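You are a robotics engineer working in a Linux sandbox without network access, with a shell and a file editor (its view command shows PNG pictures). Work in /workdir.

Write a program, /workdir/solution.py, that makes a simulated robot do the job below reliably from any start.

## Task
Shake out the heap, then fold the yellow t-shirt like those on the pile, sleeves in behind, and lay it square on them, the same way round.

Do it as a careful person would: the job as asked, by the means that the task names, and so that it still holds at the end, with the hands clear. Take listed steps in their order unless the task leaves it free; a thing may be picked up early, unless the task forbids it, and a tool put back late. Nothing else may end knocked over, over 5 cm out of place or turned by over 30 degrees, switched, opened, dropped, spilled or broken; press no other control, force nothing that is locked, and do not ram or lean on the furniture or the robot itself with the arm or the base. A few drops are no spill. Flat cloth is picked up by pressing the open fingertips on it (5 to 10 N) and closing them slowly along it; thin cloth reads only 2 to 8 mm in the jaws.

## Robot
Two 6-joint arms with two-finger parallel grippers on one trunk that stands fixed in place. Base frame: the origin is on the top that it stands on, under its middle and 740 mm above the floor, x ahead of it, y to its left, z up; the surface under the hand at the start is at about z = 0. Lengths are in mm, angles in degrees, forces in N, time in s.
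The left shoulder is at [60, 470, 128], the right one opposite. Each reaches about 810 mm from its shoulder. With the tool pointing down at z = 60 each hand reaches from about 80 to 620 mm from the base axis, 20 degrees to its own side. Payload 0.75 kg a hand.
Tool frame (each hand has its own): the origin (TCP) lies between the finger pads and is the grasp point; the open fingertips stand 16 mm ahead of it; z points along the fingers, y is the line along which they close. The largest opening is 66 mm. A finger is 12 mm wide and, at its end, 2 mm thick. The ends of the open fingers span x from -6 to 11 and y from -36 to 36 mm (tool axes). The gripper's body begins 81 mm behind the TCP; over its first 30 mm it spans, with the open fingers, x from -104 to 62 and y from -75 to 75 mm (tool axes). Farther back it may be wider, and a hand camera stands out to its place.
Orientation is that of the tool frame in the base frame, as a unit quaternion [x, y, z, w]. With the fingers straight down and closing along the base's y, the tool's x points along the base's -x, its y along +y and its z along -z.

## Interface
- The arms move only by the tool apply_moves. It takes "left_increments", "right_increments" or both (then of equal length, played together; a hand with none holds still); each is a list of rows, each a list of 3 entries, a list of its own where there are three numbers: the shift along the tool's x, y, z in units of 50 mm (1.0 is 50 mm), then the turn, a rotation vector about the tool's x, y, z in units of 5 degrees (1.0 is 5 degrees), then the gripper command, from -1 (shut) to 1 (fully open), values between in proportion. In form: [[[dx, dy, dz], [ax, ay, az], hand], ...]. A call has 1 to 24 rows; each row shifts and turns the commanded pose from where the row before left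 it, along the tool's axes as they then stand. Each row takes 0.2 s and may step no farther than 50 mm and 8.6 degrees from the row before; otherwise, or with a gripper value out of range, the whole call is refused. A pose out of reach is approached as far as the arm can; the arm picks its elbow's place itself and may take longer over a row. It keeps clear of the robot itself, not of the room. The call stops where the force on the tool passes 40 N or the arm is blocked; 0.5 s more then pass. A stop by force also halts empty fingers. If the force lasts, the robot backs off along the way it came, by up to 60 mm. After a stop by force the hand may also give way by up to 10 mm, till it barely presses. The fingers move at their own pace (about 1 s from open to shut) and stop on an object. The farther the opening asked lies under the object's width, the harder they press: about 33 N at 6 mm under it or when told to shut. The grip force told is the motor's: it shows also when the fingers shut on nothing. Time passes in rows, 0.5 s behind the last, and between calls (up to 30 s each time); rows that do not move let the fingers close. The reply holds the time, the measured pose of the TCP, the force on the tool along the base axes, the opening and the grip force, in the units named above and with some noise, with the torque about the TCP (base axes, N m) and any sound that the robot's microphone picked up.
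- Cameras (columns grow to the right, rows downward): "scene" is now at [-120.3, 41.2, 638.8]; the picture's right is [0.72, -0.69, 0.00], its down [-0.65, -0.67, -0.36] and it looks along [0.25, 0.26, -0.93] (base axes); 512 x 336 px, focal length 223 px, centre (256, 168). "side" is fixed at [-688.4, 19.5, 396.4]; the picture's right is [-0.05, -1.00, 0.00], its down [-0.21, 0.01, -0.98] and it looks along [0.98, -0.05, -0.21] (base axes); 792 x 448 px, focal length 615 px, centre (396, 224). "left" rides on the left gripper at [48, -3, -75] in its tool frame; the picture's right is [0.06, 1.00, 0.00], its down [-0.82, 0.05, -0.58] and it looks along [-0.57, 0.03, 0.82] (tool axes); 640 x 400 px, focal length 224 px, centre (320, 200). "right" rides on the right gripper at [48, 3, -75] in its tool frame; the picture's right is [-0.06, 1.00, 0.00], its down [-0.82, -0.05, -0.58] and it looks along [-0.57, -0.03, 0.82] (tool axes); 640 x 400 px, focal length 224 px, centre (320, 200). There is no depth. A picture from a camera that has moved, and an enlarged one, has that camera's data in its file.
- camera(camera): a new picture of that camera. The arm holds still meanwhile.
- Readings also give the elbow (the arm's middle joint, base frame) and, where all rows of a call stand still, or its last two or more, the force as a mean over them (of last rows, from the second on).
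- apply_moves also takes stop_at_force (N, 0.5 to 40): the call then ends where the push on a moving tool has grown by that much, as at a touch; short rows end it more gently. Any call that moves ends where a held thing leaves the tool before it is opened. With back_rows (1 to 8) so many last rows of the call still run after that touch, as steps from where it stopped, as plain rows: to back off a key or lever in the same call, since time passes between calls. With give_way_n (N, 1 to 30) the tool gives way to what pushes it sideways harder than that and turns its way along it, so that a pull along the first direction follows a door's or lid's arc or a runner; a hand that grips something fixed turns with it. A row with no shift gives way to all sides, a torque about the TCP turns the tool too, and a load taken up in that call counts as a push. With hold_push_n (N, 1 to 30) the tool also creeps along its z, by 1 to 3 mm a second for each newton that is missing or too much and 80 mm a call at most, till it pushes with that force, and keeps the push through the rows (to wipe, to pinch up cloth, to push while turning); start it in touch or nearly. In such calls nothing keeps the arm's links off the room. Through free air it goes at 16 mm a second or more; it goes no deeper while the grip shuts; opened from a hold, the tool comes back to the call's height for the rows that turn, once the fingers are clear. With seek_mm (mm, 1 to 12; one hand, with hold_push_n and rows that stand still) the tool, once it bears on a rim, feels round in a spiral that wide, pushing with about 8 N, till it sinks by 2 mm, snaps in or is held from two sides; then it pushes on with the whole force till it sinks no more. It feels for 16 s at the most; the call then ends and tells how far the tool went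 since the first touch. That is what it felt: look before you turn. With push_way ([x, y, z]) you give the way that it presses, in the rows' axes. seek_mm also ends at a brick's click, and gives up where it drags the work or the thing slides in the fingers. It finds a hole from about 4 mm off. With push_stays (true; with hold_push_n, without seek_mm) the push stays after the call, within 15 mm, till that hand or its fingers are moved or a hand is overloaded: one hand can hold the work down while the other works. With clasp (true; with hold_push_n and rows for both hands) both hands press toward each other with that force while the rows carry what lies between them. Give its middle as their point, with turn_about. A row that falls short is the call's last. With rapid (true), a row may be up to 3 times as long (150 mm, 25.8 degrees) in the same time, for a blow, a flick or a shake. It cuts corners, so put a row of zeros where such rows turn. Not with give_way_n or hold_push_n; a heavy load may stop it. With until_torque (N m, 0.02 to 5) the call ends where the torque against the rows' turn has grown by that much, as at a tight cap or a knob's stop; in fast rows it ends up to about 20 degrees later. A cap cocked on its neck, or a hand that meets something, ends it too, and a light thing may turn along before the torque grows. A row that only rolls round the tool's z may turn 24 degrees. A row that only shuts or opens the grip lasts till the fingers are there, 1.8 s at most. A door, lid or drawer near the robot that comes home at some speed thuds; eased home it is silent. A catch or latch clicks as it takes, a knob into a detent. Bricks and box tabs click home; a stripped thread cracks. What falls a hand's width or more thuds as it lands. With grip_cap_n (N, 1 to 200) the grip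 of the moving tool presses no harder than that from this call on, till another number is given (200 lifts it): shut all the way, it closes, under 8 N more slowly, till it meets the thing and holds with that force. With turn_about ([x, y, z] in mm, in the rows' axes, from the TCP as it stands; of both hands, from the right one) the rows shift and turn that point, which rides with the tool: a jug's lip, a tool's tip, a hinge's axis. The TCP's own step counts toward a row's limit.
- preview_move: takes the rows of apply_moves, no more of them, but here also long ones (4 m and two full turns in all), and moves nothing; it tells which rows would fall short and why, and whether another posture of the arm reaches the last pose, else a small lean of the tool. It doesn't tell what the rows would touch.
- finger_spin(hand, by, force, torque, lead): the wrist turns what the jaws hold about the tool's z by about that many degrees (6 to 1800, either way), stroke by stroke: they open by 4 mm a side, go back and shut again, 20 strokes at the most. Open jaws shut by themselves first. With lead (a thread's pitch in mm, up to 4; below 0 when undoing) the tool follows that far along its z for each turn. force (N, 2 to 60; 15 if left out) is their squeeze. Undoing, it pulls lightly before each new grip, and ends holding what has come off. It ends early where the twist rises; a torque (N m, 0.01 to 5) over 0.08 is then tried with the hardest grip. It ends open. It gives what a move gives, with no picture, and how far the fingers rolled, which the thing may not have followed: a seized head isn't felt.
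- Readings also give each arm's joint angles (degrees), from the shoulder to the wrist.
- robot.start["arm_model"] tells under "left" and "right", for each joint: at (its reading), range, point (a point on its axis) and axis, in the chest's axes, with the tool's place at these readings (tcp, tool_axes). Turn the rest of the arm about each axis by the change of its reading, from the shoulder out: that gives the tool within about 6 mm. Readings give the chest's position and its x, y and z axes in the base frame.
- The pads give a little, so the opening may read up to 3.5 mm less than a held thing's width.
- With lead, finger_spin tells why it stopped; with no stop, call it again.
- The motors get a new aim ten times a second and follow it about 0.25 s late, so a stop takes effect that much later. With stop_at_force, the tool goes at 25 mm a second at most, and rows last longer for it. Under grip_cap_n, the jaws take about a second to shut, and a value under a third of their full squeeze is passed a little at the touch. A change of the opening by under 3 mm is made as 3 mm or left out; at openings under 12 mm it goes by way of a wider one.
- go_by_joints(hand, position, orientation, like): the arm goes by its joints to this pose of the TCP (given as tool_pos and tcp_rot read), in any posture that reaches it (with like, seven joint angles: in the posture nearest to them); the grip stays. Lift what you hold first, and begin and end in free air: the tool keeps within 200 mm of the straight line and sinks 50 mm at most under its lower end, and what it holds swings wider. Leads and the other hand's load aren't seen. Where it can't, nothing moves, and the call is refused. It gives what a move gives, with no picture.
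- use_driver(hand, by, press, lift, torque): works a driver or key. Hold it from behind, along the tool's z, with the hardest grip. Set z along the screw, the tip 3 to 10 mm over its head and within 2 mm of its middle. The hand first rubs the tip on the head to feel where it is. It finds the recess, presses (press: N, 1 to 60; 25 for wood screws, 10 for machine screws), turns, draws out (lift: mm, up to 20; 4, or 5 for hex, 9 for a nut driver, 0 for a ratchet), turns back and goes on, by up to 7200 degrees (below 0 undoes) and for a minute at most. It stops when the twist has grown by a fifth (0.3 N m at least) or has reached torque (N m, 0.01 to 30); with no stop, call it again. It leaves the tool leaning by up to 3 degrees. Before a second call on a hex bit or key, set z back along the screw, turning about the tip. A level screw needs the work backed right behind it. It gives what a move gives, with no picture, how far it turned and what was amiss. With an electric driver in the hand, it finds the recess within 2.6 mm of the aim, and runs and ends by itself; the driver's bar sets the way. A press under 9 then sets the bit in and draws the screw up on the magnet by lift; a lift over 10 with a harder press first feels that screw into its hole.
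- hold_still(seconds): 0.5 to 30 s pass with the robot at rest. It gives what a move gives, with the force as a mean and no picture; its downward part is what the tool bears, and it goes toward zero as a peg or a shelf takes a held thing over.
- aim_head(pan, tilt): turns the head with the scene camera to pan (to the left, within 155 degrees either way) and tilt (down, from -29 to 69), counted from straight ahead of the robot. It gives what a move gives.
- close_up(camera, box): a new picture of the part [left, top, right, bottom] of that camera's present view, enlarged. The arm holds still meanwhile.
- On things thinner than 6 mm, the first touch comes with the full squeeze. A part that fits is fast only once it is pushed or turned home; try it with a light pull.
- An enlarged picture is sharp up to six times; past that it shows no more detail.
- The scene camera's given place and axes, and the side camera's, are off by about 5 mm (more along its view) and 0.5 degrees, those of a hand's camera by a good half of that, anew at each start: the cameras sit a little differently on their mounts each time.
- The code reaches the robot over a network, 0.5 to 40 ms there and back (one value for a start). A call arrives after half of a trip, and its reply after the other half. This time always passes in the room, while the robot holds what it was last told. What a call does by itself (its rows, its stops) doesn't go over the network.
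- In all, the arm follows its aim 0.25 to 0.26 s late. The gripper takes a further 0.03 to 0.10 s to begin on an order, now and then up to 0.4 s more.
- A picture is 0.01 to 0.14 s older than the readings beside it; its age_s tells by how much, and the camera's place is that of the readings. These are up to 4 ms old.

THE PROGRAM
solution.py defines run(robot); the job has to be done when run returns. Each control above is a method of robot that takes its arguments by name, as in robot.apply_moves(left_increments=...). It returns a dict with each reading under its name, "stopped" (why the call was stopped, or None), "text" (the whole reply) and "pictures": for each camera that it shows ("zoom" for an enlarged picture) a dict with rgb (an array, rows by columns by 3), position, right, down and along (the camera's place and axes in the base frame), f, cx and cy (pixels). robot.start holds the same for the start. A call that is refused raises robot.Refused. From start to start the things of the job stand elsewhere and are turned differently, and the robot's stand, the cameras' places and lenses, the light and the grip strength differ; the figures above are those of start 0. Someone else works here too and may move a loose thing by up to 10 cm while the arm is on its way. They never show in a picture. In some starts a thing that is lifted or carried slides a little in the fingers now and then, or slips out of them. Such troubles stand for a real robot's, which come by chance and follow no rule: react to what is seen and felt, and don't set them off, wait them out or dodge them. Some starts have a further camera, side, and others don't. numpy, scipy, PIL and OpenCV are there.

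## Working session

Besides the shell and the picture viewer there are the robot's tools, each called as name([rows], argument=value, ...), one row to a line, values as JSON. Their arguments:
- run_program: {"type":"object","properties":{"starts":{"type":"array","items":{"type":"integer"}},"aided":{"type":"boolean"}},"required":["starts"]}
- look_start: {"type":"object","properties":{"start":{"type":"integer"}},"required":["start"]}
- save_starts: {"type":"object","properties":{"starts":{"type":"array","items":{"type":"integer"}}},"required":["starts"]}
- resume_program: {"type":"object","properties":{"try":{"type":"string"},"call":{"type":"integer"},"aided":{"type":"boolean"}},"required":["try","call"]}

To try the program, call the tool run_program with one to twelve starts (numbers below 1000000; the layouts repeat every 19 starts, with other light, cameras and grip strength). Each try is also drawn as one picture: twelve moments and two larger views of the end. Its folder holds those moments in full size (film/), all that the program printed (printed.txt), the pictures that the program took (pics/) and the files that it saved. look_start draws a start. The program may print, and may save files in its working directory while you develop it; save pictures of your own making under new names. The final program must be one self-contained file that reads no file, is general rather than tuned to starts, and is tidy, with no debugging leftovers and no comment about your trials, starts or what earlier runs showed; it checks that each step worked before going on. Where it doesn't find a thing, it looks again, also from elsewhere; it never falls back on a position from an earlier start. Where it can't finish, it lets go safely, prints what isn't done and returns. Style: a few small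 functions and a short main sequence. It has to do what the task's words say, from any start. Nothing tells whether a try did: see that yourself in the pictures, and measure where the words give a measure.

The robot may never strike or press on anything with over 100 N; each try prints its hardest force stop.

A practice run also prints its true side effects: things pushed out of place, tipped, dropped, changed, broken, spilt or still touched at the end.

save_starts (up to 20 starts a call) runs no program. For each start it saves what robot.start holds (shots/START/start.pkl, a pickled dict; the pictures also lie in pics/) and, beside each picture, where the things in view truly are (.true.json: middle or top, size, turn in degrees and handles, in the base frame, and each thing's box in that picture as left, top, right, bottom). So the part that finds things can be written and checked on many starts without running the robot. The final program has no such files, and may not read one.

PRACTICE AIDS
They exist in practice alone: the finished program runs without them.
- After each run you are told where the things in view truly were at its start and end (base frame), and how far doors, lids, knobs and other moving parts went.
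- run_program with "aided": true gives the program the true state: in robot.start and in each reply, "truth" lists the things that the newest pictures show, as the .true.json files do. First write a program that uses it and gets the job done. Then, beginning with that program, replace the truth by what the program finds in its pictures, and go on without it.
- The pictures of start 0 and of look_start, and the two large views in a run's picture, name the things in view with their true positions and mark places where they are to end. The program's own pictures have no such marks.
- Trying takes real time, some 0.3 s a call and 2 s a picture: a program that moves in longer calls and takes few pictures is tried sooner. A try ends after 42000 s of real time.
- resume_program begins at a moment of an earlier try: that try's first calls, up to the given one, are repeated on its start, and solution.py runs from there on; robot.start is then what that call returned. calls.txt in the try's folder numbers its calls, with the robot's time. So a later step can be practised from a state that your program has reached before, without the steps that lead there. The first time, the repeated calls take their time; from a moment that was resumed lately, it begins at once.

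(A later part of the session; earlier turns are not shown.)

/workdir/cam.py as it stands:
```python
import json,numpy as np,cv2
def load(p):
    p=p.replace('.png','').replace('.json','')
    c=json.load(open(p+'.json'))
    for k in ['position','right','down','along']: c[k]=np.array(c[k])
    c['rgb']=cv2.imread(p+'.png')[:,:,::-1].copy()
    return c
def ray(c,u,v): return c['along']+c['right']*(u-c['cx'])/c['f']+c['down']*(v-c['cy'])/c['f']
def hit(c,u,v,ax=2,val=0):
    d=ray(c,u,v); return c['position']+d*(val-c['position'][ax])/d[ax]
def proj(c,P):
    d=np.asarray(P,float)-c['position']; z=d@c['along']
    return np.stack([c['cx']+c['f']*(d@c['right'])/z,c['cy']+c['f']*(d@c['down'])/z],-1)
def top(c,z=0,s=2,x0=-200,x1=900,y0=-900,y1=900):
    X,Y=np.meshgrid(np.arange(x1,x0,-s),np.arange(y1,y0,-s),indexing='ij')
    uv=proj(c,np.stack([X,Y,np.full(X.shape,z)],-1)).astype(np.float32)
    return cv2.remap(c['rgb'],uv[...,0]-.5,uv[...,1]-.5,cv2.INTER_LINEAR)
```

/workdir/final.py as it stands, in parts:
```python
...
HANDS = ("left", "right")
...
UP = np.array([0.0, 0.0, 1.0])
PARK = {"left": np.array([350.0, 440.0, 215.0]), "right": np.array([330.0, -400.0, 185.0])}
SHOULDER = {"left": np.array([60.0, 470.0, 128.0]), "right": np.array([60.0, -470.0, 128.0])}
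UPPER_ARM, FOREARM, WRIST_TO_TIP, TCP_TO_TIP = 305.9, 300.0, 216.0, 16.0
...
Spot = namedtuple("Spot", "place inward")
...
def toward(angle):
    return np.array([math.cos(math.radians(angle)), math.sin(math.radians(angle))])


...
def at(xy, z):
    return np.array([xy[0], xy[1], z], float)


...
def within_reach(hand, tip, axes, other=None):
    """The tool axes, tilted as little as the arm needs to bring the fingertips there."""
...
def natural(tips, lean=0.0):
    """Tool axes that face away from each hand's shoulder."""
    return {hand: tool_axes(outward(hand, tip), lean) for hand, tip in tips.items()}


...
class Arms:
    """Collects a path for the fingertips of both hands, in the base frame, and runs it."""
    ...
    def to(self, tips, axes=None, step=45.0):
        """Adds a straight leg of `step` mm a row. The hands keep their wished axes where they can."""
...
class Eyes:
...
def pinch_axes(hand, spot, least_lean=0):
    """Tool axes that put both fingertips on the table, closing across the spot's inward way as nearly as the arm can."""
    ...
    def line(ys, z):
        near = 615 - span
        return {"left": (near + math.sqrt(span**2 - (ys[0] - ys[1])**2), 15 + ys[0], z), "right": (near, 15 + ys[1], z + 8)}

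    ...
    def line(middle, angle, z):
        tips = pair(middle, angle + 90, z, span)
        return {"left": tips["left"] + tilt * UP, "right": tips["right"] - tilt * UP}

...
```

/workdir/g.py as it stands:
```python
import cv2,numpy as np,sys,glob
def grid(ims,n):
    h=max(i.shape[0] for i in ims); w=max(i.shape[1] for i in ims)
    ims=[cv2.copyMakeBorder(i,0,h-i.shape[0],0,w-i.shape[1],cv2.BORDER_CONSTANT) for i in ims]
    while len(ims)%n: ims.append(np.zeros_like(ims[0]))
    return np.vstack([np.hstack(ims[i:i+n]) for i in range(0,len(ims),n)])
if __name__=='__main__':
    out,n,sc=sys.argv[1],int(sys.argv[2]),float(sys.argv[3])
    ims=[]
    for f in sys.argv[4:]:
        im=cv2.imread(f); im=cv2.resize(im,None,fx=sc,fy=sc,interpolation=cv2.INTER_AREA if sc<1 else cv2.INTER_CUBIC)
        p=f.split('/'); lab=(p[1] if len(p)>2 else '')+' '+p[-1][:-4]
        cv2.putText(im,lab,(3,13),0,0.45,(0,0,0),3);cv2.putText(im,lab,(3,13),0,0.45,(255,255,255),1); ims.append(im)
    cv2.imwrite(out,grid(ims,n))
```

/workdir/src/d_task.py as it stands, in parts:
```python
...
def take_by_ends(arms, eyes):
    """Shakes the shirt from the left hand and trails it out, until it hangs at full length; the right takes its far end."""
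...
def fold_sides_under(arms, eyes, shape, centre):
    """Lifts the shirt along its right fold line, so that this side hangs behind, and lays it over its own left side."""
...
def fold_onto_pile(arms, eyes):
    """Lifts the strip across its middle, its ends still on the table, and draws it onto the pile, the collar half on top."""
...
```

View /workdir/v/a.png

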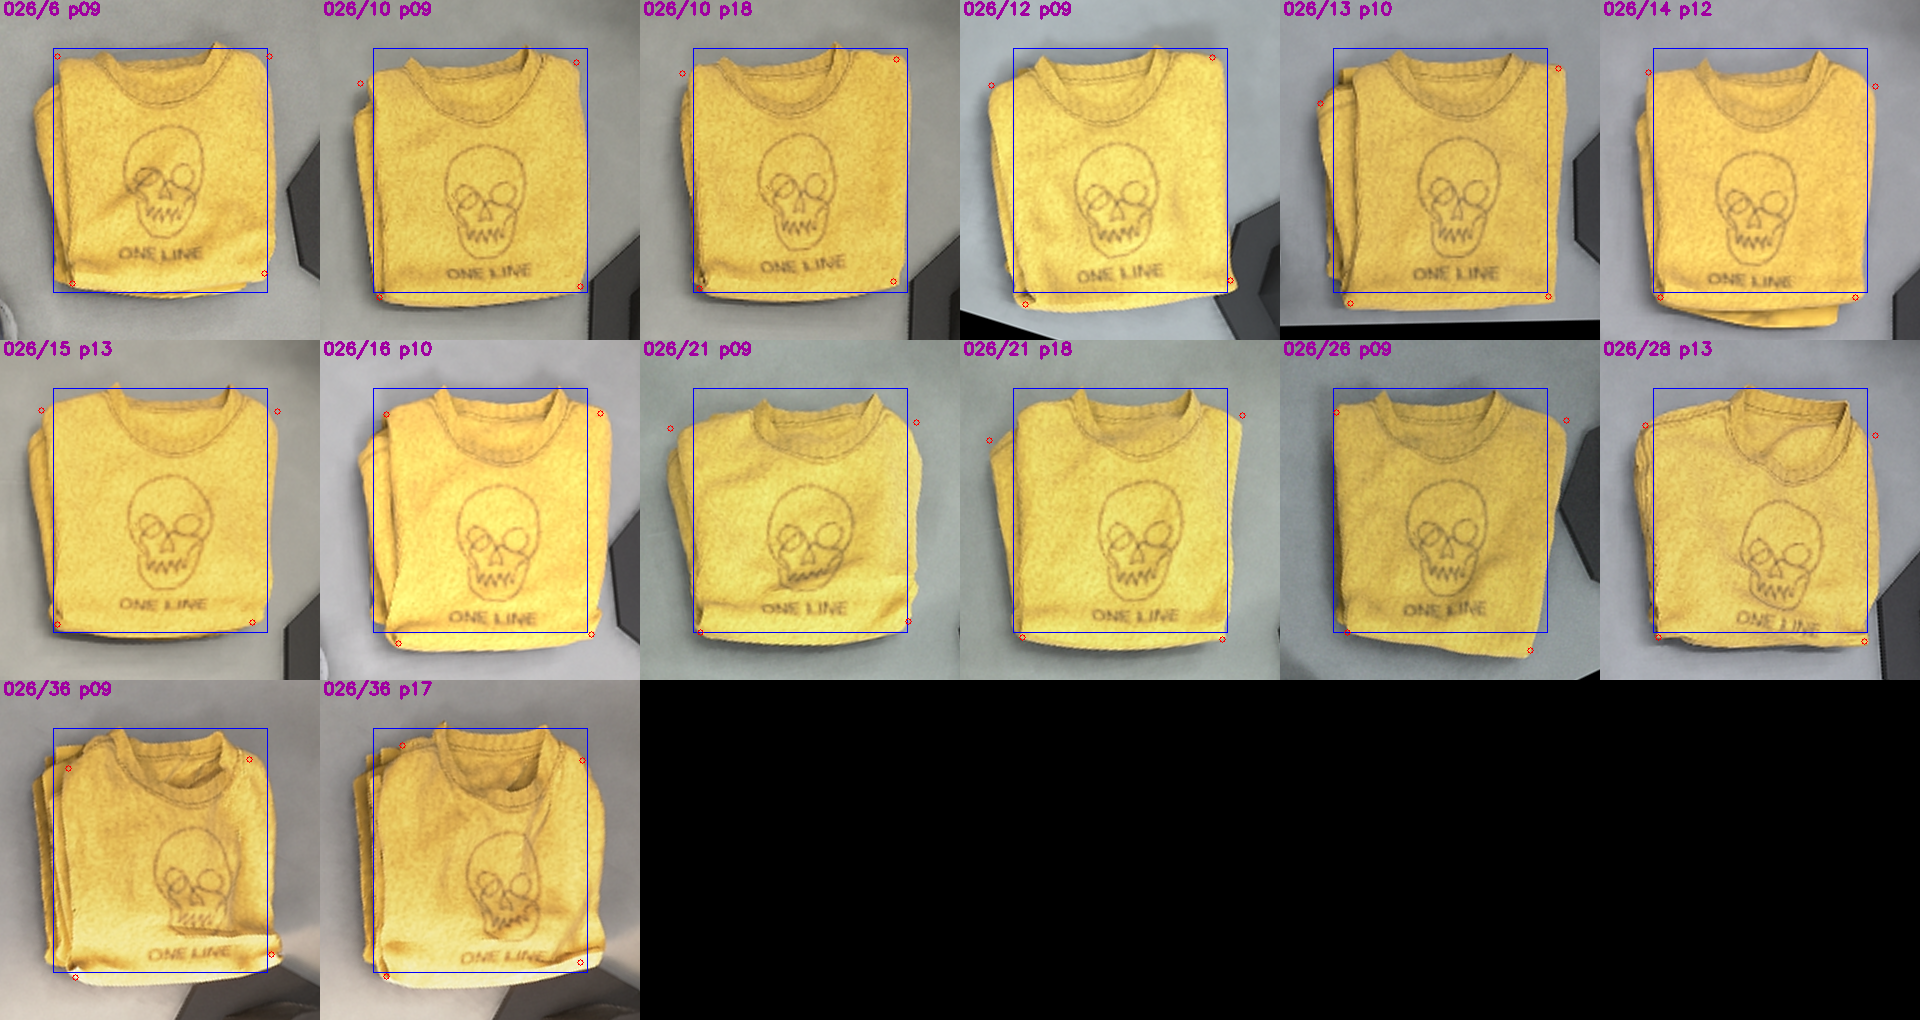

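```bash
cd /workdir
for s in 6 10 12 13 14 15 16 21 26 28 36; do echo "== $s $(grep -oE 'w428:[0-9]*|VAR .' runs/026_start$s/log.txt | tr '\n' ' ')"; grep -E '^w1[0-9][0-9]:' runs/026_start$s/log.txt | sed 's/w[0-9]*://g; s/pinch.*//' ; done; python3 - <<'E'
import cv2,glob,numpy as np
from g import grid
ims=[]
for s in (6,10,12,13,14,15,16,21,26,28,36):
    for f in sorted(glob.glob(f'runs/026_start{s}/p*fold_onto_pile.png')):
        im=cv2.imread(f)[35:305,190:322]; im=cv2.resize(im,None,fx=1.3,fy=1.3); cv2.putText(im,f'{s} {f.split("/")[-1][:3]}',(3,14),0,.45,(160,0,160),1); ims.append(im)
a=grid(ims,8)
b=[cv2.resize(cv2.imread(f),(456,258),interpolation=cv2.INTER_AREA) for f in sorted(glob.glob('runs/026_start36/end[12]_side.png')+glob.glob('runs/026_start13/end1_side.png')+glob.glob('runs/026_start21/end1_side.png'))[-3:]]
b=np.hstack(b); cv2.imwrite('v/a.png',np.vstack([a,cv2.copyMakeBorder(b,0,0,0,a.shape[1]-b.shape[1],0)]))
print(sorted(glob.glob('runs/026_start*/end[12]_side.png')))
E
```

```text
== 6 w428:196 VAR 0 
198 198 200 202 202 202 202 198 198 198 196 196 192 190 198   
== 10 w428:194 VAR 1 w428:190 VAR 0 
202 204 204 204 202 200 198 196 196 194 194 194 194 190 196   
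196 198 198 196 196 194 194 194 192 194 192 192 190 186 194   
== 12 w428:196 VAR 0 
214 216 214 214 210 208 204 202 202 200 198 196 194 190 202   
== 13 w428:188 w428:200 VAR 1 w428:188 w428:194 VAR 0 
219 218 215 213 210 209 206 203 201 199 197 197 197 193 203   
222 218 210 208 206 204 200 198 196 194 194 192 192 190 198   
== 14 w428:192 VAR 0 
202 196 198 200 202 198 198 200 198 198 198 196 196 192 200   
== 15 w428:190 VAR 1 
205 207 206 202 199 197 195 196 195 193 192 189 191 186 194   
== 16 w428:200 VAR 0 
209 211 208 209 207 207 206 205 204 201 199 197 195 191 206   
== 21 w428:196 VAR 1 w428:186 w428:202 VAR 0 w428:202 
202 202 202 202 202 202 198 198 196 196 196 196 196 194 198   
213 214 211 210 208 207 205 203 202 199 199 199 197 197 203   
== 26 w428:198 VAR 1 
208 206 206 208 204 202 202 200 200 198 196 196 194 190 202   
== 28 w428:182 w428:202 VAR 1 
208 212 212 210 210 208 208 208 206 204 204 204 200 194 208   
== 36 w428:190 VAR 1 w428:192 w428:196 VAR 0 
188 193 194 194 194 194 195 195 192 193 195 192 189 186 194   
188 194 194 194 193 195 195 197 197 195 193 188 185 182 197   
['runs/026_start10/end1_side.png', 'runs/026_start10/end2_side.png', 'runs/026_start12/end1_side.png', 'runs/026_start13/end1_side.png', 'runs/026_start14/end1_side.png', 'runs/026_start15/end1_side.png', 'runs/026_start16/end1_side.png', 'runs/026_start21/end1_side.png', 'runs/026_start21/end2_side.png', 'runs/026_start26/end1_side.png', 'runs/026_start28/end1_side.png', 'runs/026_start36/end1_side.png', 'runs/026_start36/end2_side.png', 'runs/026_start6/end1_side.png']
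```

View /workdir/v/a.png

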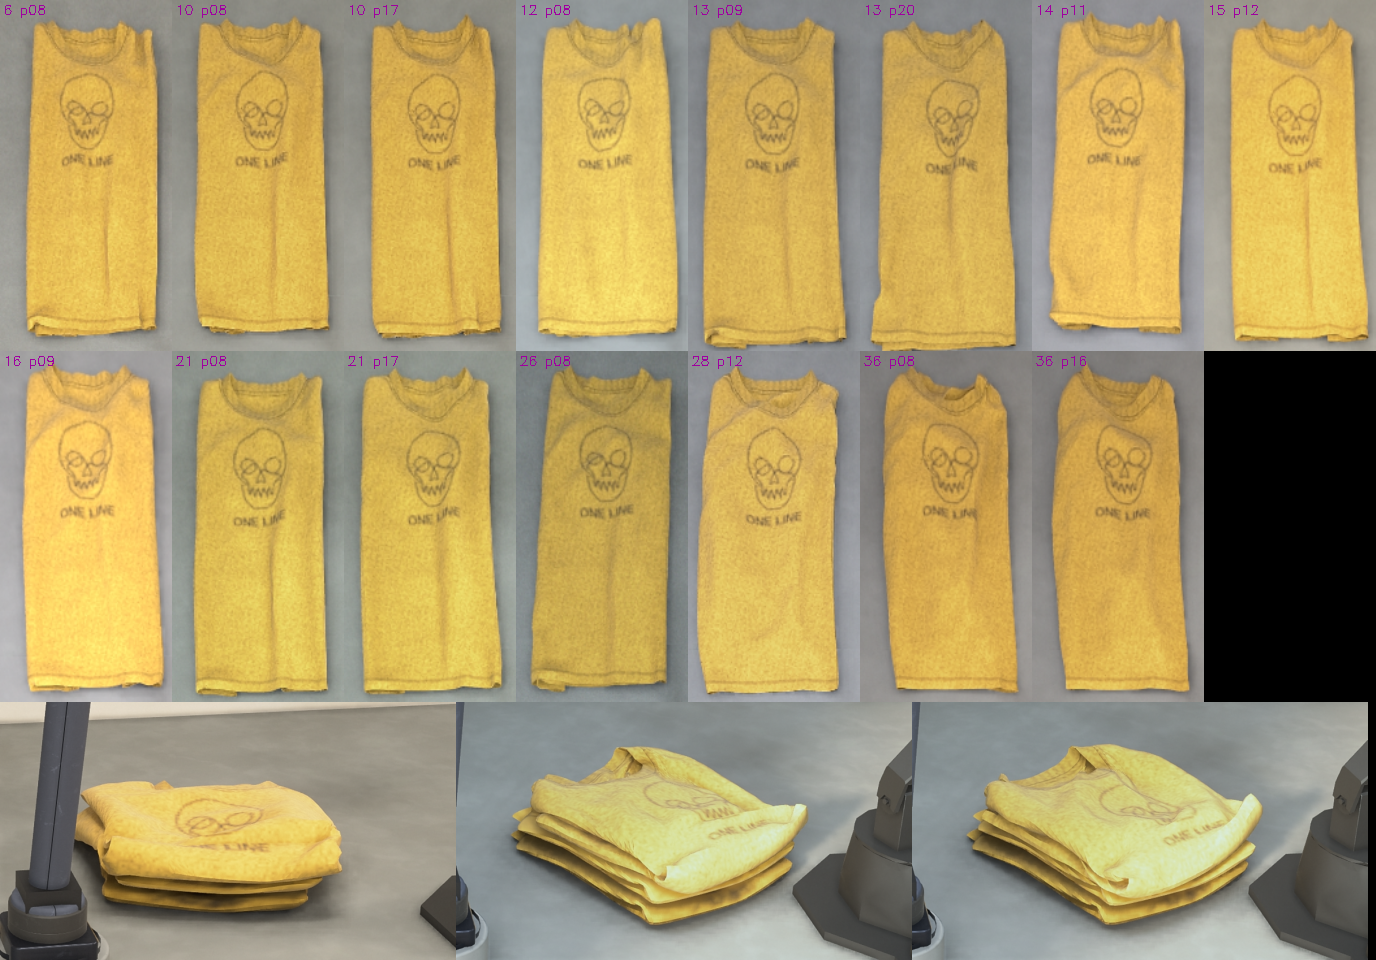

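```bash
cd /workdir && cat > tr.py <<'E'
"""truth of the strip (rel. to its neck/axis) and through the cross fold (rel. to the hands): python3 tr.py RUN[,RUN] [x]"""
import sys,glob,pickle
from final import *
f=lambda v:'('+','.join(f'{x:.0f}' for x in v)+')'
for r in sys.argv[1].split(','):
  for d in sorted(glob.glob(f'runs/{r}_start*'),key=lambda d:int(d.split('start')[-1])):
    row=''
    for o in pickle.load(open(d+'/data.pkl','rb')):
        t=[t for t in o['truth'] or [] if t['name']=='yellow t-shirt']
        if not t: continue
        t=t[0]; C=np.array(t['own_corners']); n=np.array(t['neck'])
        if 'fold_onto' in o['name'] and len(sys.argv)<3: print(d[5:8],d.split('start')[-1],'neck',f(n),'hem',f(C[0]),f(C[1]),'cuff',f(C[2]),f(C[3]),'top',t['top_z'],'ctrz',t['centre'][2])
        if o['name'][0]=='x' and len(sys.argv)>2:
            L,R=o['tips']['left'],o['tips']['right']
            if np.linalg.norm(L-R)>250: continue
            a=o['pile'][1]; F=np.array([toward(a),toward(a+90)]); m=(L+R)/2; rel=lambda q:F@(q[:2]-m[:2])
            if m[2]>30: row+=f" |{(F@(m[:2]-o['pile'][0]))[0]:.0f} n{rel(n)[1]:.0f} h{rel(C[0])[1]:.0f},{rel(C[1])[1]:.0f}"
        if 'overhang' in o['name'] and row: print(d.split('start')[-1],f"a={o['pile'][1]:.0f}",row); row=''
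E
python3 tr.py 021,026; python3 tr.py 026 x
```

```text
021 0 neck (642,103,2) hem (201,136,2) (169,61,2) cuff (546,152,7) (521,65,1) top 28.0 ctrz 9.0
021 3 neck (626,107,2) hem (152,180,2) (157,62,2) cuff (533,162,5) (517,63,1) top 29.0 ctrz 7.0
021 4 neck (629,107,2) hem (150,173,2) (159,70,2) cuff (546,157,8) (509,58,1) top 21.0 ctrz 7.0
021 7 neck (628,110,2) hem (150,193,2) (158,85,1) cuff (540,165,6) (509,76,1) top 24.0 ctrz 7.0
021 8 neck (629,115,2) hem (153,171,2) (160,68,2) cuff (540,176,7) (522,72,1) top 22.0 ctrz 6.0
021 11 neck (643,112,2) hem (194,130,2) (177,79,2) cuff (550,160,12) (519,79,1) top 33.0 ctrz 9.0
021 17 neck (640,102,2) hem (203,114,2) (169,65,2) cuff (533,172,17) (518,93,1) top 29.0 ctrz 9.0
021 18 neck (628,105,2) hem (154,183,4) (162,57,11) cuff (536,161,6) (519,65,4) top 29.0 ctrz 7.0
026 6 neck (631,108,2) hem (153,136,2) (168,62,2) cuff (547,140,6) (516,27,1) top 22.0 ctrz 7.0
026 10 neck (634,105,2) hem (158,144,2) (165,65,2) cuff (542,170,6) (529,43,1) top 24.0 ctrz 7.0
026 10 neck (628,104,2) hem (152,133,2) (155,54,2) cuff (536,171,8) (526,36,1) top 22.0 ctrz 7.0
026 12 neck (634,91,2) hem (159,144,2) (169,54,2) cuff (546,147,6) (521,42,4) top 25.0 ctrz 7.0
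026 13 neck (623,110,2) hem (144,166,2) (155,48,2) cuff (533,184,7) (504,56,1) top 24.0 ctrz 7.0
026 13 neck (617,105,2) hem (141,180,2) (147,70,2) cuff (526,191,10) (508,53,1) top 24.0 ctrz 7.0
026 14 neck (633,97,2) hem (168,155,4) (163,68,2) cuff (546,158,10) (525,46,5) top 26.0 ctrz 7.0
026 15 neck (627,94,2) hem (151,126,2) (150,44,2) cuff (524,176,8) (525,32,1) top 22.0 ctrz 6.0
026 16 neck (634,103,2) hem (161,131,2) (167,44,2) cuff (529,154,11) (518,36,1) top 25.0 ctrz 7.0
026 21 neck (623,98,2) hem (145,143,2) (150,68,2) cuff (532,171,5) (510,37,1) top 24.0 ctrz 7.0
026 21 neck (627,108,2) hem (147,160,2) (164,63,2) cuff (536,187,16) (515,61,1) top 23.0 ctrz 7.0
026 26 neck (630,110,2) hem (148,180,2) (167,84,2) cuff (556,165,8) (498,47,1) top 23.0 ctrz 7.0
026 28 neck (629,110,2) hem (166,152,3) (171,88,2) cuff (540,167,13) (479,68,1) top 34.0 ctrz 9.0
026 36 neck (624,118,2) hem (175,106,2) (163,74,2) cuff (528,173,10) (508,81,1) top 32.0 ctrz 10.0
026 36 neck (630,112,2) hem (177,102,2) (162,69,2) cuff (519,177,8) (487,77,2) top 31.0 ctrz 10.0
6 a=-10  |170 n43 h94,17 |172 n39 h92,16 |86 n-5 h64,-18 |30 n-24 h53,-47 |-26 n-3 h68,-35 |-85 n-1 h72,-34 |-100 n-2 h73,-36
10 a=2  |173 n30 h79,11 |170 n25 h75,8 |86 n-6 h57,-21 |31 n-19 h47,-50 |-31 n-6 h54,-40 |-86 n-1 h62,-36 |-102 n9 h73,-28
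10 a=2  |175 n42 h65,-20 |173 n33 h62,-13 |85 n7 h54,-35 |32 n-26 h35,-82 |-26 n7 h61,-54 |-84 n13 h69,-50 |-103 n15 h70,-51
12 a=17  |172 n21 h82,-22 |82 n4 h75,-50 |34 n13 h85,-46 |-25 n17 h86,-44 |-85 n13 h84,-48 |-102 n12 h86,-49
13 a=-1  |169 n28 h100,-25 |170 n26 h101,-25 |84 n-4 h85,-52 |34 n-27 h72,-72 |-31 n-19 h75,-65 |-84 n-17 h79,-64 |-103 n-8 h89,-56
14 a=0  |169 n54 h96,12 |170 n51 h94,10 |86 n6 h68,-37 |31 n-35 h35,-78 |-26 n-21 h48,-65 |-83 n-7 h61,-53 |-103 n-2 h66,-49
15 a=0  |171 n32 h118,-3 |173 n25 h139,-3 |86 n-15 h128,-33 |32 n-43 h103,-59 |-32 n-18 h100,-37 |-86 n-17 h102,-39 |-100 n-15 h103,-39
16 a=-6  |171 n33 h89,-10 |170 n24 h83,-16 |86 n-15 h62,-47 |31 n-35 h54,-71 |-26 n-20 h66,-62 |-83 n-19 h70,-62 |-102 n-13 h75,-58
21 a=-12  |170 n32 h136,20 |169 n19 h167,37 |91 n-40 h146,-5 |28 n-39 h120,-22 |-30 n-27 h117,-21 |-88 n-24 h119,-27 |-101 n-20 h119,-28
21 a=-12  |169 n62 h97,19 |171 n39 h126,17 |85 n-17 h121,-15 |34 n-32 h87,-32 |-27 n-18 h88,-27 |-82 n-17 h101,-30 |-103 n-9 h106,-28
26 a=-25  |170 n93 h66,18 |168 n65 h92,-2 |87 n27 h91,-31 |33 n7 h84,-51 |-30 n4 h77,-60 |-87 n1 h77,-62 |-102 n4 h79,-60
28 a=-4  |170 n50 h113,36 |172 n48 h113,35 |86 n-1 h99,12 |30 n-24 h76,-2 |-29 n-25 h75,-2 |-86 n-25 h77,-1 |-103 n-21 h81,0
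36 a=28  |186 n16 h47,5 |172 n19 h47,4 |85 n-7 h30,-17 |32 n-3 h35,-12 |-32 n2 h40,-5 |-85 n2 h41,-5 |-102 n6 h44,-3
36 a=29  |188 n6 h42,-6 |173 n7 h43,-5 |82 n-22 h26,-27 |36 n-35 h18,-40 |-27 n-6 h39,-17 |-83 n-3 h41,-16 |-103 n0 h44,-16
```

```bash
cd /workdir && python3 - <<'E'
import cv2,glob,numpy as np
from g import grid
ims=[]
for r,s in (('026',10),('026',16),('026',28),('026',36),('021',0)):
    d=f'runs/{r}_start{s}'; u=sorted(glob.glob(d+'/p*fold_sides_under.png'))[0]; k=int(u.split('/')[-1][1:3])
    for f in (sorted(glob.glob(d+'/p*take_by_ends.png'))[1],glob.glob(d+f'/p{k-2:02d}*')[0],glob.glob(d+f'/p{k-1:02d}*')[0],u):
        im=cv2.imread(f)[45:345,85:395]; cv2.putText(im,f'{s} {f.split("/")[-1][:3]}',(3,290),0,.45,(160,0,160),1); ims.append(im)
ims=[ims[j*4+i] for i in range(4) for j in range(5)]
cv2.imwrite('v/a.png',grid(ims,5))
E
```

```text
(no output)
```

View /workdir/v/a.png

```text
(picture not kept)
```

```bash
cd /workdir
cl(){ sed 's/real=[0-9]* //; s/^ *//; s/ e([^)]*)//g; s/ g=[0-9]*//g; s/^[a-z_]* t=/t=/' | grep -vE '= (as_pile|body_of)' | cut -c1-210; }
echo "--6"; sed -n '/> change_hands/,$p' runs/026_start6/log.txt | cl | sed -n '3,5p;9,40p' | grep -vE 'File|\^|Traceback' | head -26; echo "--26"; sed -n '/> change_hands/,$p' runs/026_start26/log.txt | cl | grep -B9 -A1 STOP; ls runs/026_start6/p1[5-9]* runs/026_start6/p2* runs/026_start26/p1[4-9]* | tr '\n' ' ' | sed 's/runs.026_start//g'
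```

```text
--6
t=247.8 | l (483,2,9) ln=14 F(0,-3,5) w=2.2 | r (156,-0.26,2) ln=1 F(4,16,1) w=2.6
t=252.0 | l (352,437,207) ln=1 F(8,-1,3) w=33.3 | r (328,-397,175) ln=2 F(-2,0,-5) w=33.4
LOOK p16_change_hands [[[174 26 19] [464 -4 20] [522 201 1.00] [145 241 1.00]] [298 188 1.00] 0.49 46]
t=264.2 | l (403,273,506) ln=62 F(6,-9,10) w=4.2 | r (402,-25,496) ln=71 F(8,15,13) w=2.6
t=266.6 | l (611,275,501) ln=88 F(-10,0,-7) w=4.2 | r (609,-31,497) ln=99 F(-16,-4,-7) w=2.6
t=271.5 | l (162,288,37) ln=6 F(1,0,0) w=4.2 | r (162,-43,31) ln=1 F(0,-2,0) w=1.0 STOP stopped in row 19 (right hand): the held thing left the tool; the comm
t=272.4 | l (104,286,15) ln=5 F(1,0,5) w=4.2 | r (102,-37,16) ln=8 F(-1,-6,0) w=1.0
t=277.0 | l (348,440,214) ln=1 F(-8,0,-5) w=33.3 | r (326,-399,181) ln=1 F(-7,-2,-5) w=33.0
LOOK p17_lay_face_up [[[64 330 2] [160 225 2] [422 -7 2] [352 244 1.00]] [483 234 2] 0.44 62]
= collar_of [301 4]
= shows_print True
= lies_flat False
Starting over: a corner of the shirt is not where it should be.
> put_down t= 278.4
t=281.1 | l (350,438,214) ln=1 F(5,0,4) w=65.9 | r (330,-401,186) ln=0 F(1,0,4) w=65.9
> pick_up t= 281.1
t=281.8 | l (350,438,212) ln=1 F(5,0,4) w=65.9 | r (330,-401,185) ln=0 F(1,0,4) w=65.9
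LOOK p18_pick_up [[[64 330 2] [160 225 2] [422 -7 2] [352 244 1.00]] [483 234 2] 0.44 62]
pinch [ {l:[(79,319) (0.95,-0.32)]} 0.50] 
t=285.0 | l (182,375,111) ln=19 F(0,0,0) w=49.9 | r (330,-401,184) ln=0 F(1,0,1) w=65.9 STOP stopped in row 11 (left hand): the arm was blocked (upper arm on somet
Starting over: stopped in row 11 (left hand): the arm was blocked (upper arm on something outside); the commanded pose is now the measured one.
> put_down t= 285.0
t=288.2 | l (347,450,211) ln=0 F(-7,0,-6) w=65.9 | r (330,-401,185) ln=0 F(5,1,4) w=65.9
> pick_up t= 289.7
t=290.4 | l (348,441,211) ln=1 F(-6,1,-4) w=65.9 | r (329,-401,184) ln=0 F(3,0,4) w=65.9
LOOK p19_pick_up [[[64 330 2] [160 225 2] [422 -7 2] [352 244 1.00]] [483 234 2] 0.44 62]
--26
t=270.7 | l (316,258,472) ln=38 F(2,-3,-1) w=2.7 | r (370,-29,462) ln=54 F(0,2,-5) w=3.6
t=274.2 | l (612,280,505) ln=89 F(-10,0,-6) w=2.9 | r (610,-41,500) ln=97 F(-14,-7,-9) w=3.4
t=279.8 | l (108,287,13) ln=5 F(4,-10,7) w=2.7 | r (100,-39,14) ln=6 F(2,9,4) w=3.4
t=284.4 | l (350,437,212) ln=1 F(-7,0,-6) w=32.8 | r (326,-400,181) ln=1 F(-7,-1,-4) w=32.6
LOOK p17_lay_face_up [[[59 206 2] [94 -58 5] [457 -26 16] [437 293 25]] [523 121 2] 0.82 36]
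= collar_of [60 3]
= shows_print True
= lies_flat False
pinch [ {l:[(70,212) (0.97,-0.23)] r:[(85,-49) (0.50,0.87)]}] 
t=289.4 | l (73,210,3) ln=0 F(-1,-1,8) w=39.8 | r (88,-46,24) ln=38 F(1,-11,9) w=37.4 STOP stopped in row 16 (right hand): the force on the tool passed its limit
Starting over: stopped in row 16 (right hand): the force on the tool passed its limit at 40 N (the readings are from after the stop) (hand on the robot's body); the commanded pose is now the measured one.
26/p14_next_hold.png 26/p15_lay_face_up.png 26/p16_change_hands.png 26/p17_lay_face_up.png 6/p15_lay_face_up.png 6/p16_change_hands.png 6/p17_lay_face_up.png 6/p18_pick_up.png 6/p19_pick_up.png ls: cannot access 'runs/026_start6/p2*': No such file or directory
```

```bash
cd /workdir && python3 - <<'E'
import cv2,glob,numpy as np
from g import grid
ims=[]
fs=[f'6/p1{k}' for k in (5,6,7)]+[f'26/p1{k}' for k in (5,6,7)]+['23/'+f.split('/')[-1][:3] for f in sorted(glob.glob('runs/026_start23/p*'))[4:] if f.endswith('png')]
for f in fs:
    g=glob.glob('runs/026_start'+f+'*')[0]
    im=cv2.resize(cv2.imread(g)[45:365,65:415],None,fx=.72,fy=.72,interpolation=cv2.INTER_AREA); cv2.putText(im,f+g.split('/')[-1][3:10],(3,222),0,.45,(160,0,160),1); ims.append(im)
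cv2.imwrite('v/a.png',grid(ims,6))
E
grep -E '^>|fit_draped|next_hold \[|= next_hold|Starting' runs/026_start23/log.txt | cut -c1-22 | tr '\n' ' '; for s in 14 16 23; do echo; echo "-- $s"; grep -B3 -m1 'Starting over' runs/026_start$s/log.txt | sed 's/real=[0-9]* //; s/^ *//' | cut -c1-200; done; grep -B9 'did not catch' runs/026_start23/log.txt | sed 's/real=[0-9]* //; s/^ *//; s/| r.*//' | cut -c1-200
```

```text
> calibrate t= 4.0 > pick_up t= 8.3 > take_by_ends t= 17.8 > drape t= 49.4 > next_hold t= 57.8    LOOK p05_next_hold    = fit_draped [0.96 [   = next_hold {l:[(269 > lay_face_up t= 69.8 Starting over: the shi > put_down t= 73.9 > pick_up t= 88.5 Starting over: the fin > put_down t= 101.3 > pick_up t= 105.1 > take_by_ends t= 117. > drape t= 133.6 > next_hold t= 142.6    LOOK p09_next_hold    = fit_draped [0.92 [   = next_hold {} > take_by_ends t= 152. > drape t= 167.7 > next_hold t= 176.3    LOOK p11_next_hold    = fit_draped [0.80 [   = next_hold {} > take_by_ends t= 185. > drape t= 200.4 > next_hold t= 208.9    LOOK p13_next_hold    = fit_draped [0.90 [   = next_hold {} > take_by_ends t= 219. > drape t= 234.6 > next_hold t= 243.2    LOOK p15_next_hold    = fit_draped [0.89 [   = next_hold {} > take_by_ends t= 252. > drape t= 268.4 > next_hold t= 277.1    LOOK p17_next_hold    = fit_draped [0.64 [   = next_hold {} > take_by_ends t= 286. 
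-- 14
take_by_ends t=220.8 | l (536,398,31) e(-3,-1,-3) ln=1 F(-7,0,1) w=0.7 g=30 | r (144,78,0.70) e(5,-5,-2) ln=1 F(2,4,15) w=2.9 g=7
> drape t= 220.8
drape t=226.3 | l (282,344,351) e(-2,-1,4) ln=19 F(0,-2,2) w=0.5 g=29 | r (200,-160,346) e(-1,1,0) ln=15 F(0,2,5) w=2.3 g=7
Starting over: the shirt slipped out of the fingers.

-- 16
t=244.4 | l (246,308,0.00) e(3,0,0) ln=1 F(5,1,5) w=1.5 g=33 | r (235,-21,-0.70) e(-1,1,2) ln=0 F(-1,2,9) w=1.3 g=33
> lay_face_up t= 244.4
lay_face_up t=250.3 | l (611,288,500) e(0,0,0) ln=88 F(8,-1,5) w=1.5 g=33 | r (608,-43,494) e(0,0,0) ln=96 F(13,10,8) w=0.0 g=26 STOP stopped in row 24 (right hand): the held thing left the tool; the 
Starting over: the shirt slipped out of the fingers.

-- 23
t=69.8 | l (265,331,0.40) e(-4,-4,1) ln=0 F(-8,-4,17) w=1.4 g=27 | r (253,10,-2) e(1,-3,2) ln=1 F(1,-1,15) w=1.4 g=27
> lay_face_up t= 69.8
lay_face_up t=73.9 | l (361,286,518) e(0,0,0) ln=54 F(-3,2,-9) w=0.0 g=21 | r (365,-40,505) e(0,0,0) ln=64 F(4,5,10) w=1.4 g=27 STOP stopped in row 15 (left hand): the held thing left the tool; the co
Starting over: the shirt slipped out of the fingers.
LOOK p06_pick_up [[[275 71 58] [526 77 25] [329 11 1.00] [200 63 1.00]] [218 90 5] 0.28 61]
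= as_pile [(147,-226) -14]
pinch [ {l:[(568,114) (-0.99,-0.10)]} 0.50] 
pick_up t=93.0 | l (569,115,2) e(0,0,1) ln=20 F(3,-3,14) w=49.0 g=0 
pick_up t=94.7 | l (568,111,2) e(0,-3,0) ln=20 F(9,-9,11) w=0.0 g=20 
pick_up t=96.3 | l (559,114,2) e(0,0,0) ln=15 F(5,-6,14) w=48.6 g=0 
pick_up t=98.0 | l (559,111,2) e(0,-2,0) ln=15 F(0,0,8) w=0.0 g=18 
pick_up t=99.6 | l (551,114,2) e(0,1,0) ln=15 F(-6,5,7) w=49.3 g=0 
pick_up t=101.3 | l (551,111,2) e(1,-1,6) ln=15 F(1,-3,14) w=0.3 g=27 
Starting over: the fingers did not catch the cloth.
```

View /workdir/v/a.png

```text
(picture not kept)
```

```bash
cd /workdir
python3 - <<'E'
from final import *
import mock,glob,cv2,json
from g import grid
def joints(hand,tip,axes):
    w=tip-216*axes[:,2]-SHOULDER[hand]; far=np.linalg.norm(w); waist=math.atan2(w[1],w[0]); rise=math.atan2(w[2],math.hypot(*w[:2]))
    sh=math.radians(78.75)-rise-math.acos((UPPER_ARM**2+far**2-FOREARM**2)/(2*UPPER_ARM*far))
    return round(math.degrees(waist)),round(math.degrees(sh)),round(470-(20-300*math.sin(sh))*math.sin(waist)+50*math.cos(waist))
class R: start={**{h+'_width':60 for h in HANDS},**{h+'_tool_pos':PARK[h]+16*UP for h in HANDS},**{h+'_tcp_rot':Rotation.from_matrix(natural(PARK)[h]).as_quat() for h in HANDS}}
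A=Arms(R); sp=Spot(np.array([79.,319]),np.array([.95,-.32])); ax=pinch_axes('left',sp); print(ax[:,2].round(2))
A.to({'left':at(sp.place,71)},{'left':ax})
for k,(p,_) in enumerate(A.path): t,a=p['left']; print(k+1,t.round(),a[:,2].round(2),joints('left',t,a)) if k>6 else 0
t=np.array([100,296,10.]); a=within_reach('left',t,natural({'left':np.array([160,296])})['left']); print(joints('left',t,a))
ims=[]
for s,d in ((6,'026_start6'),(36,'026_start36')):
    im=cv2.imread(f'runs/{d}/p01_calibrate.png')[150:410,:80]; im=cv2.resize(im,None,fx=2,fy=2)
    for y in (600,580): cv2.line(im,(620-y,0),(620-y,40),(0,0,255),1)
    ims.append(im)
fs=sorted(glob.glob('runs/026_start6/film/*.png')); ims.append(cv2.imread('runs/026_start6/x01_side.png')[:,:420]); ims.append(cv2.imread('runs/026_start36/x01_side.png')[:,:420])
cv2.imwrite('v/a.png',np.hstack([cv2.copyMakeBorder(i,0,520-i.shape[0],0,0,0) for i in ims]))
E
```

```text
[ 1. -0. -1.]
8 [176. 362. 122.] [ 0. -0. -1.] (-20, -54, 609)
9 [171. 360. 120.] [ 0. -0. -1.] (-44, -59, 698)
10 [166. 358. 117.] [ 0. -0. -1.] (-73, -59, 749)
11 [161. 356. 115.] [ 0. -0. -1.] (-95, -53, 725)
12 [156. 354. 112.] [ 1. -0. -1.] (-107, -44, 675)
13 [152. 351. 110.] [ 1.  0. -1.] (-114, -34, 622)
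14 [147. 349. 107.] [ 1.  0. -1.] (-117, -23, 571)
15 [130. 342.  98.] [ 1.  0. -1.] (-121, -25, 572)
16 [113. 334.  89.] [ 1. -0. -1.] (-124, -27, 572)
17 [ 96. 327.  80.] [ 1. -0. -1.] (-128, -29, 569)
18 [ 79. 319.  71.] [ 1. -0. -1.] (-131, -30, 565)
(-77, -14, 571)
```

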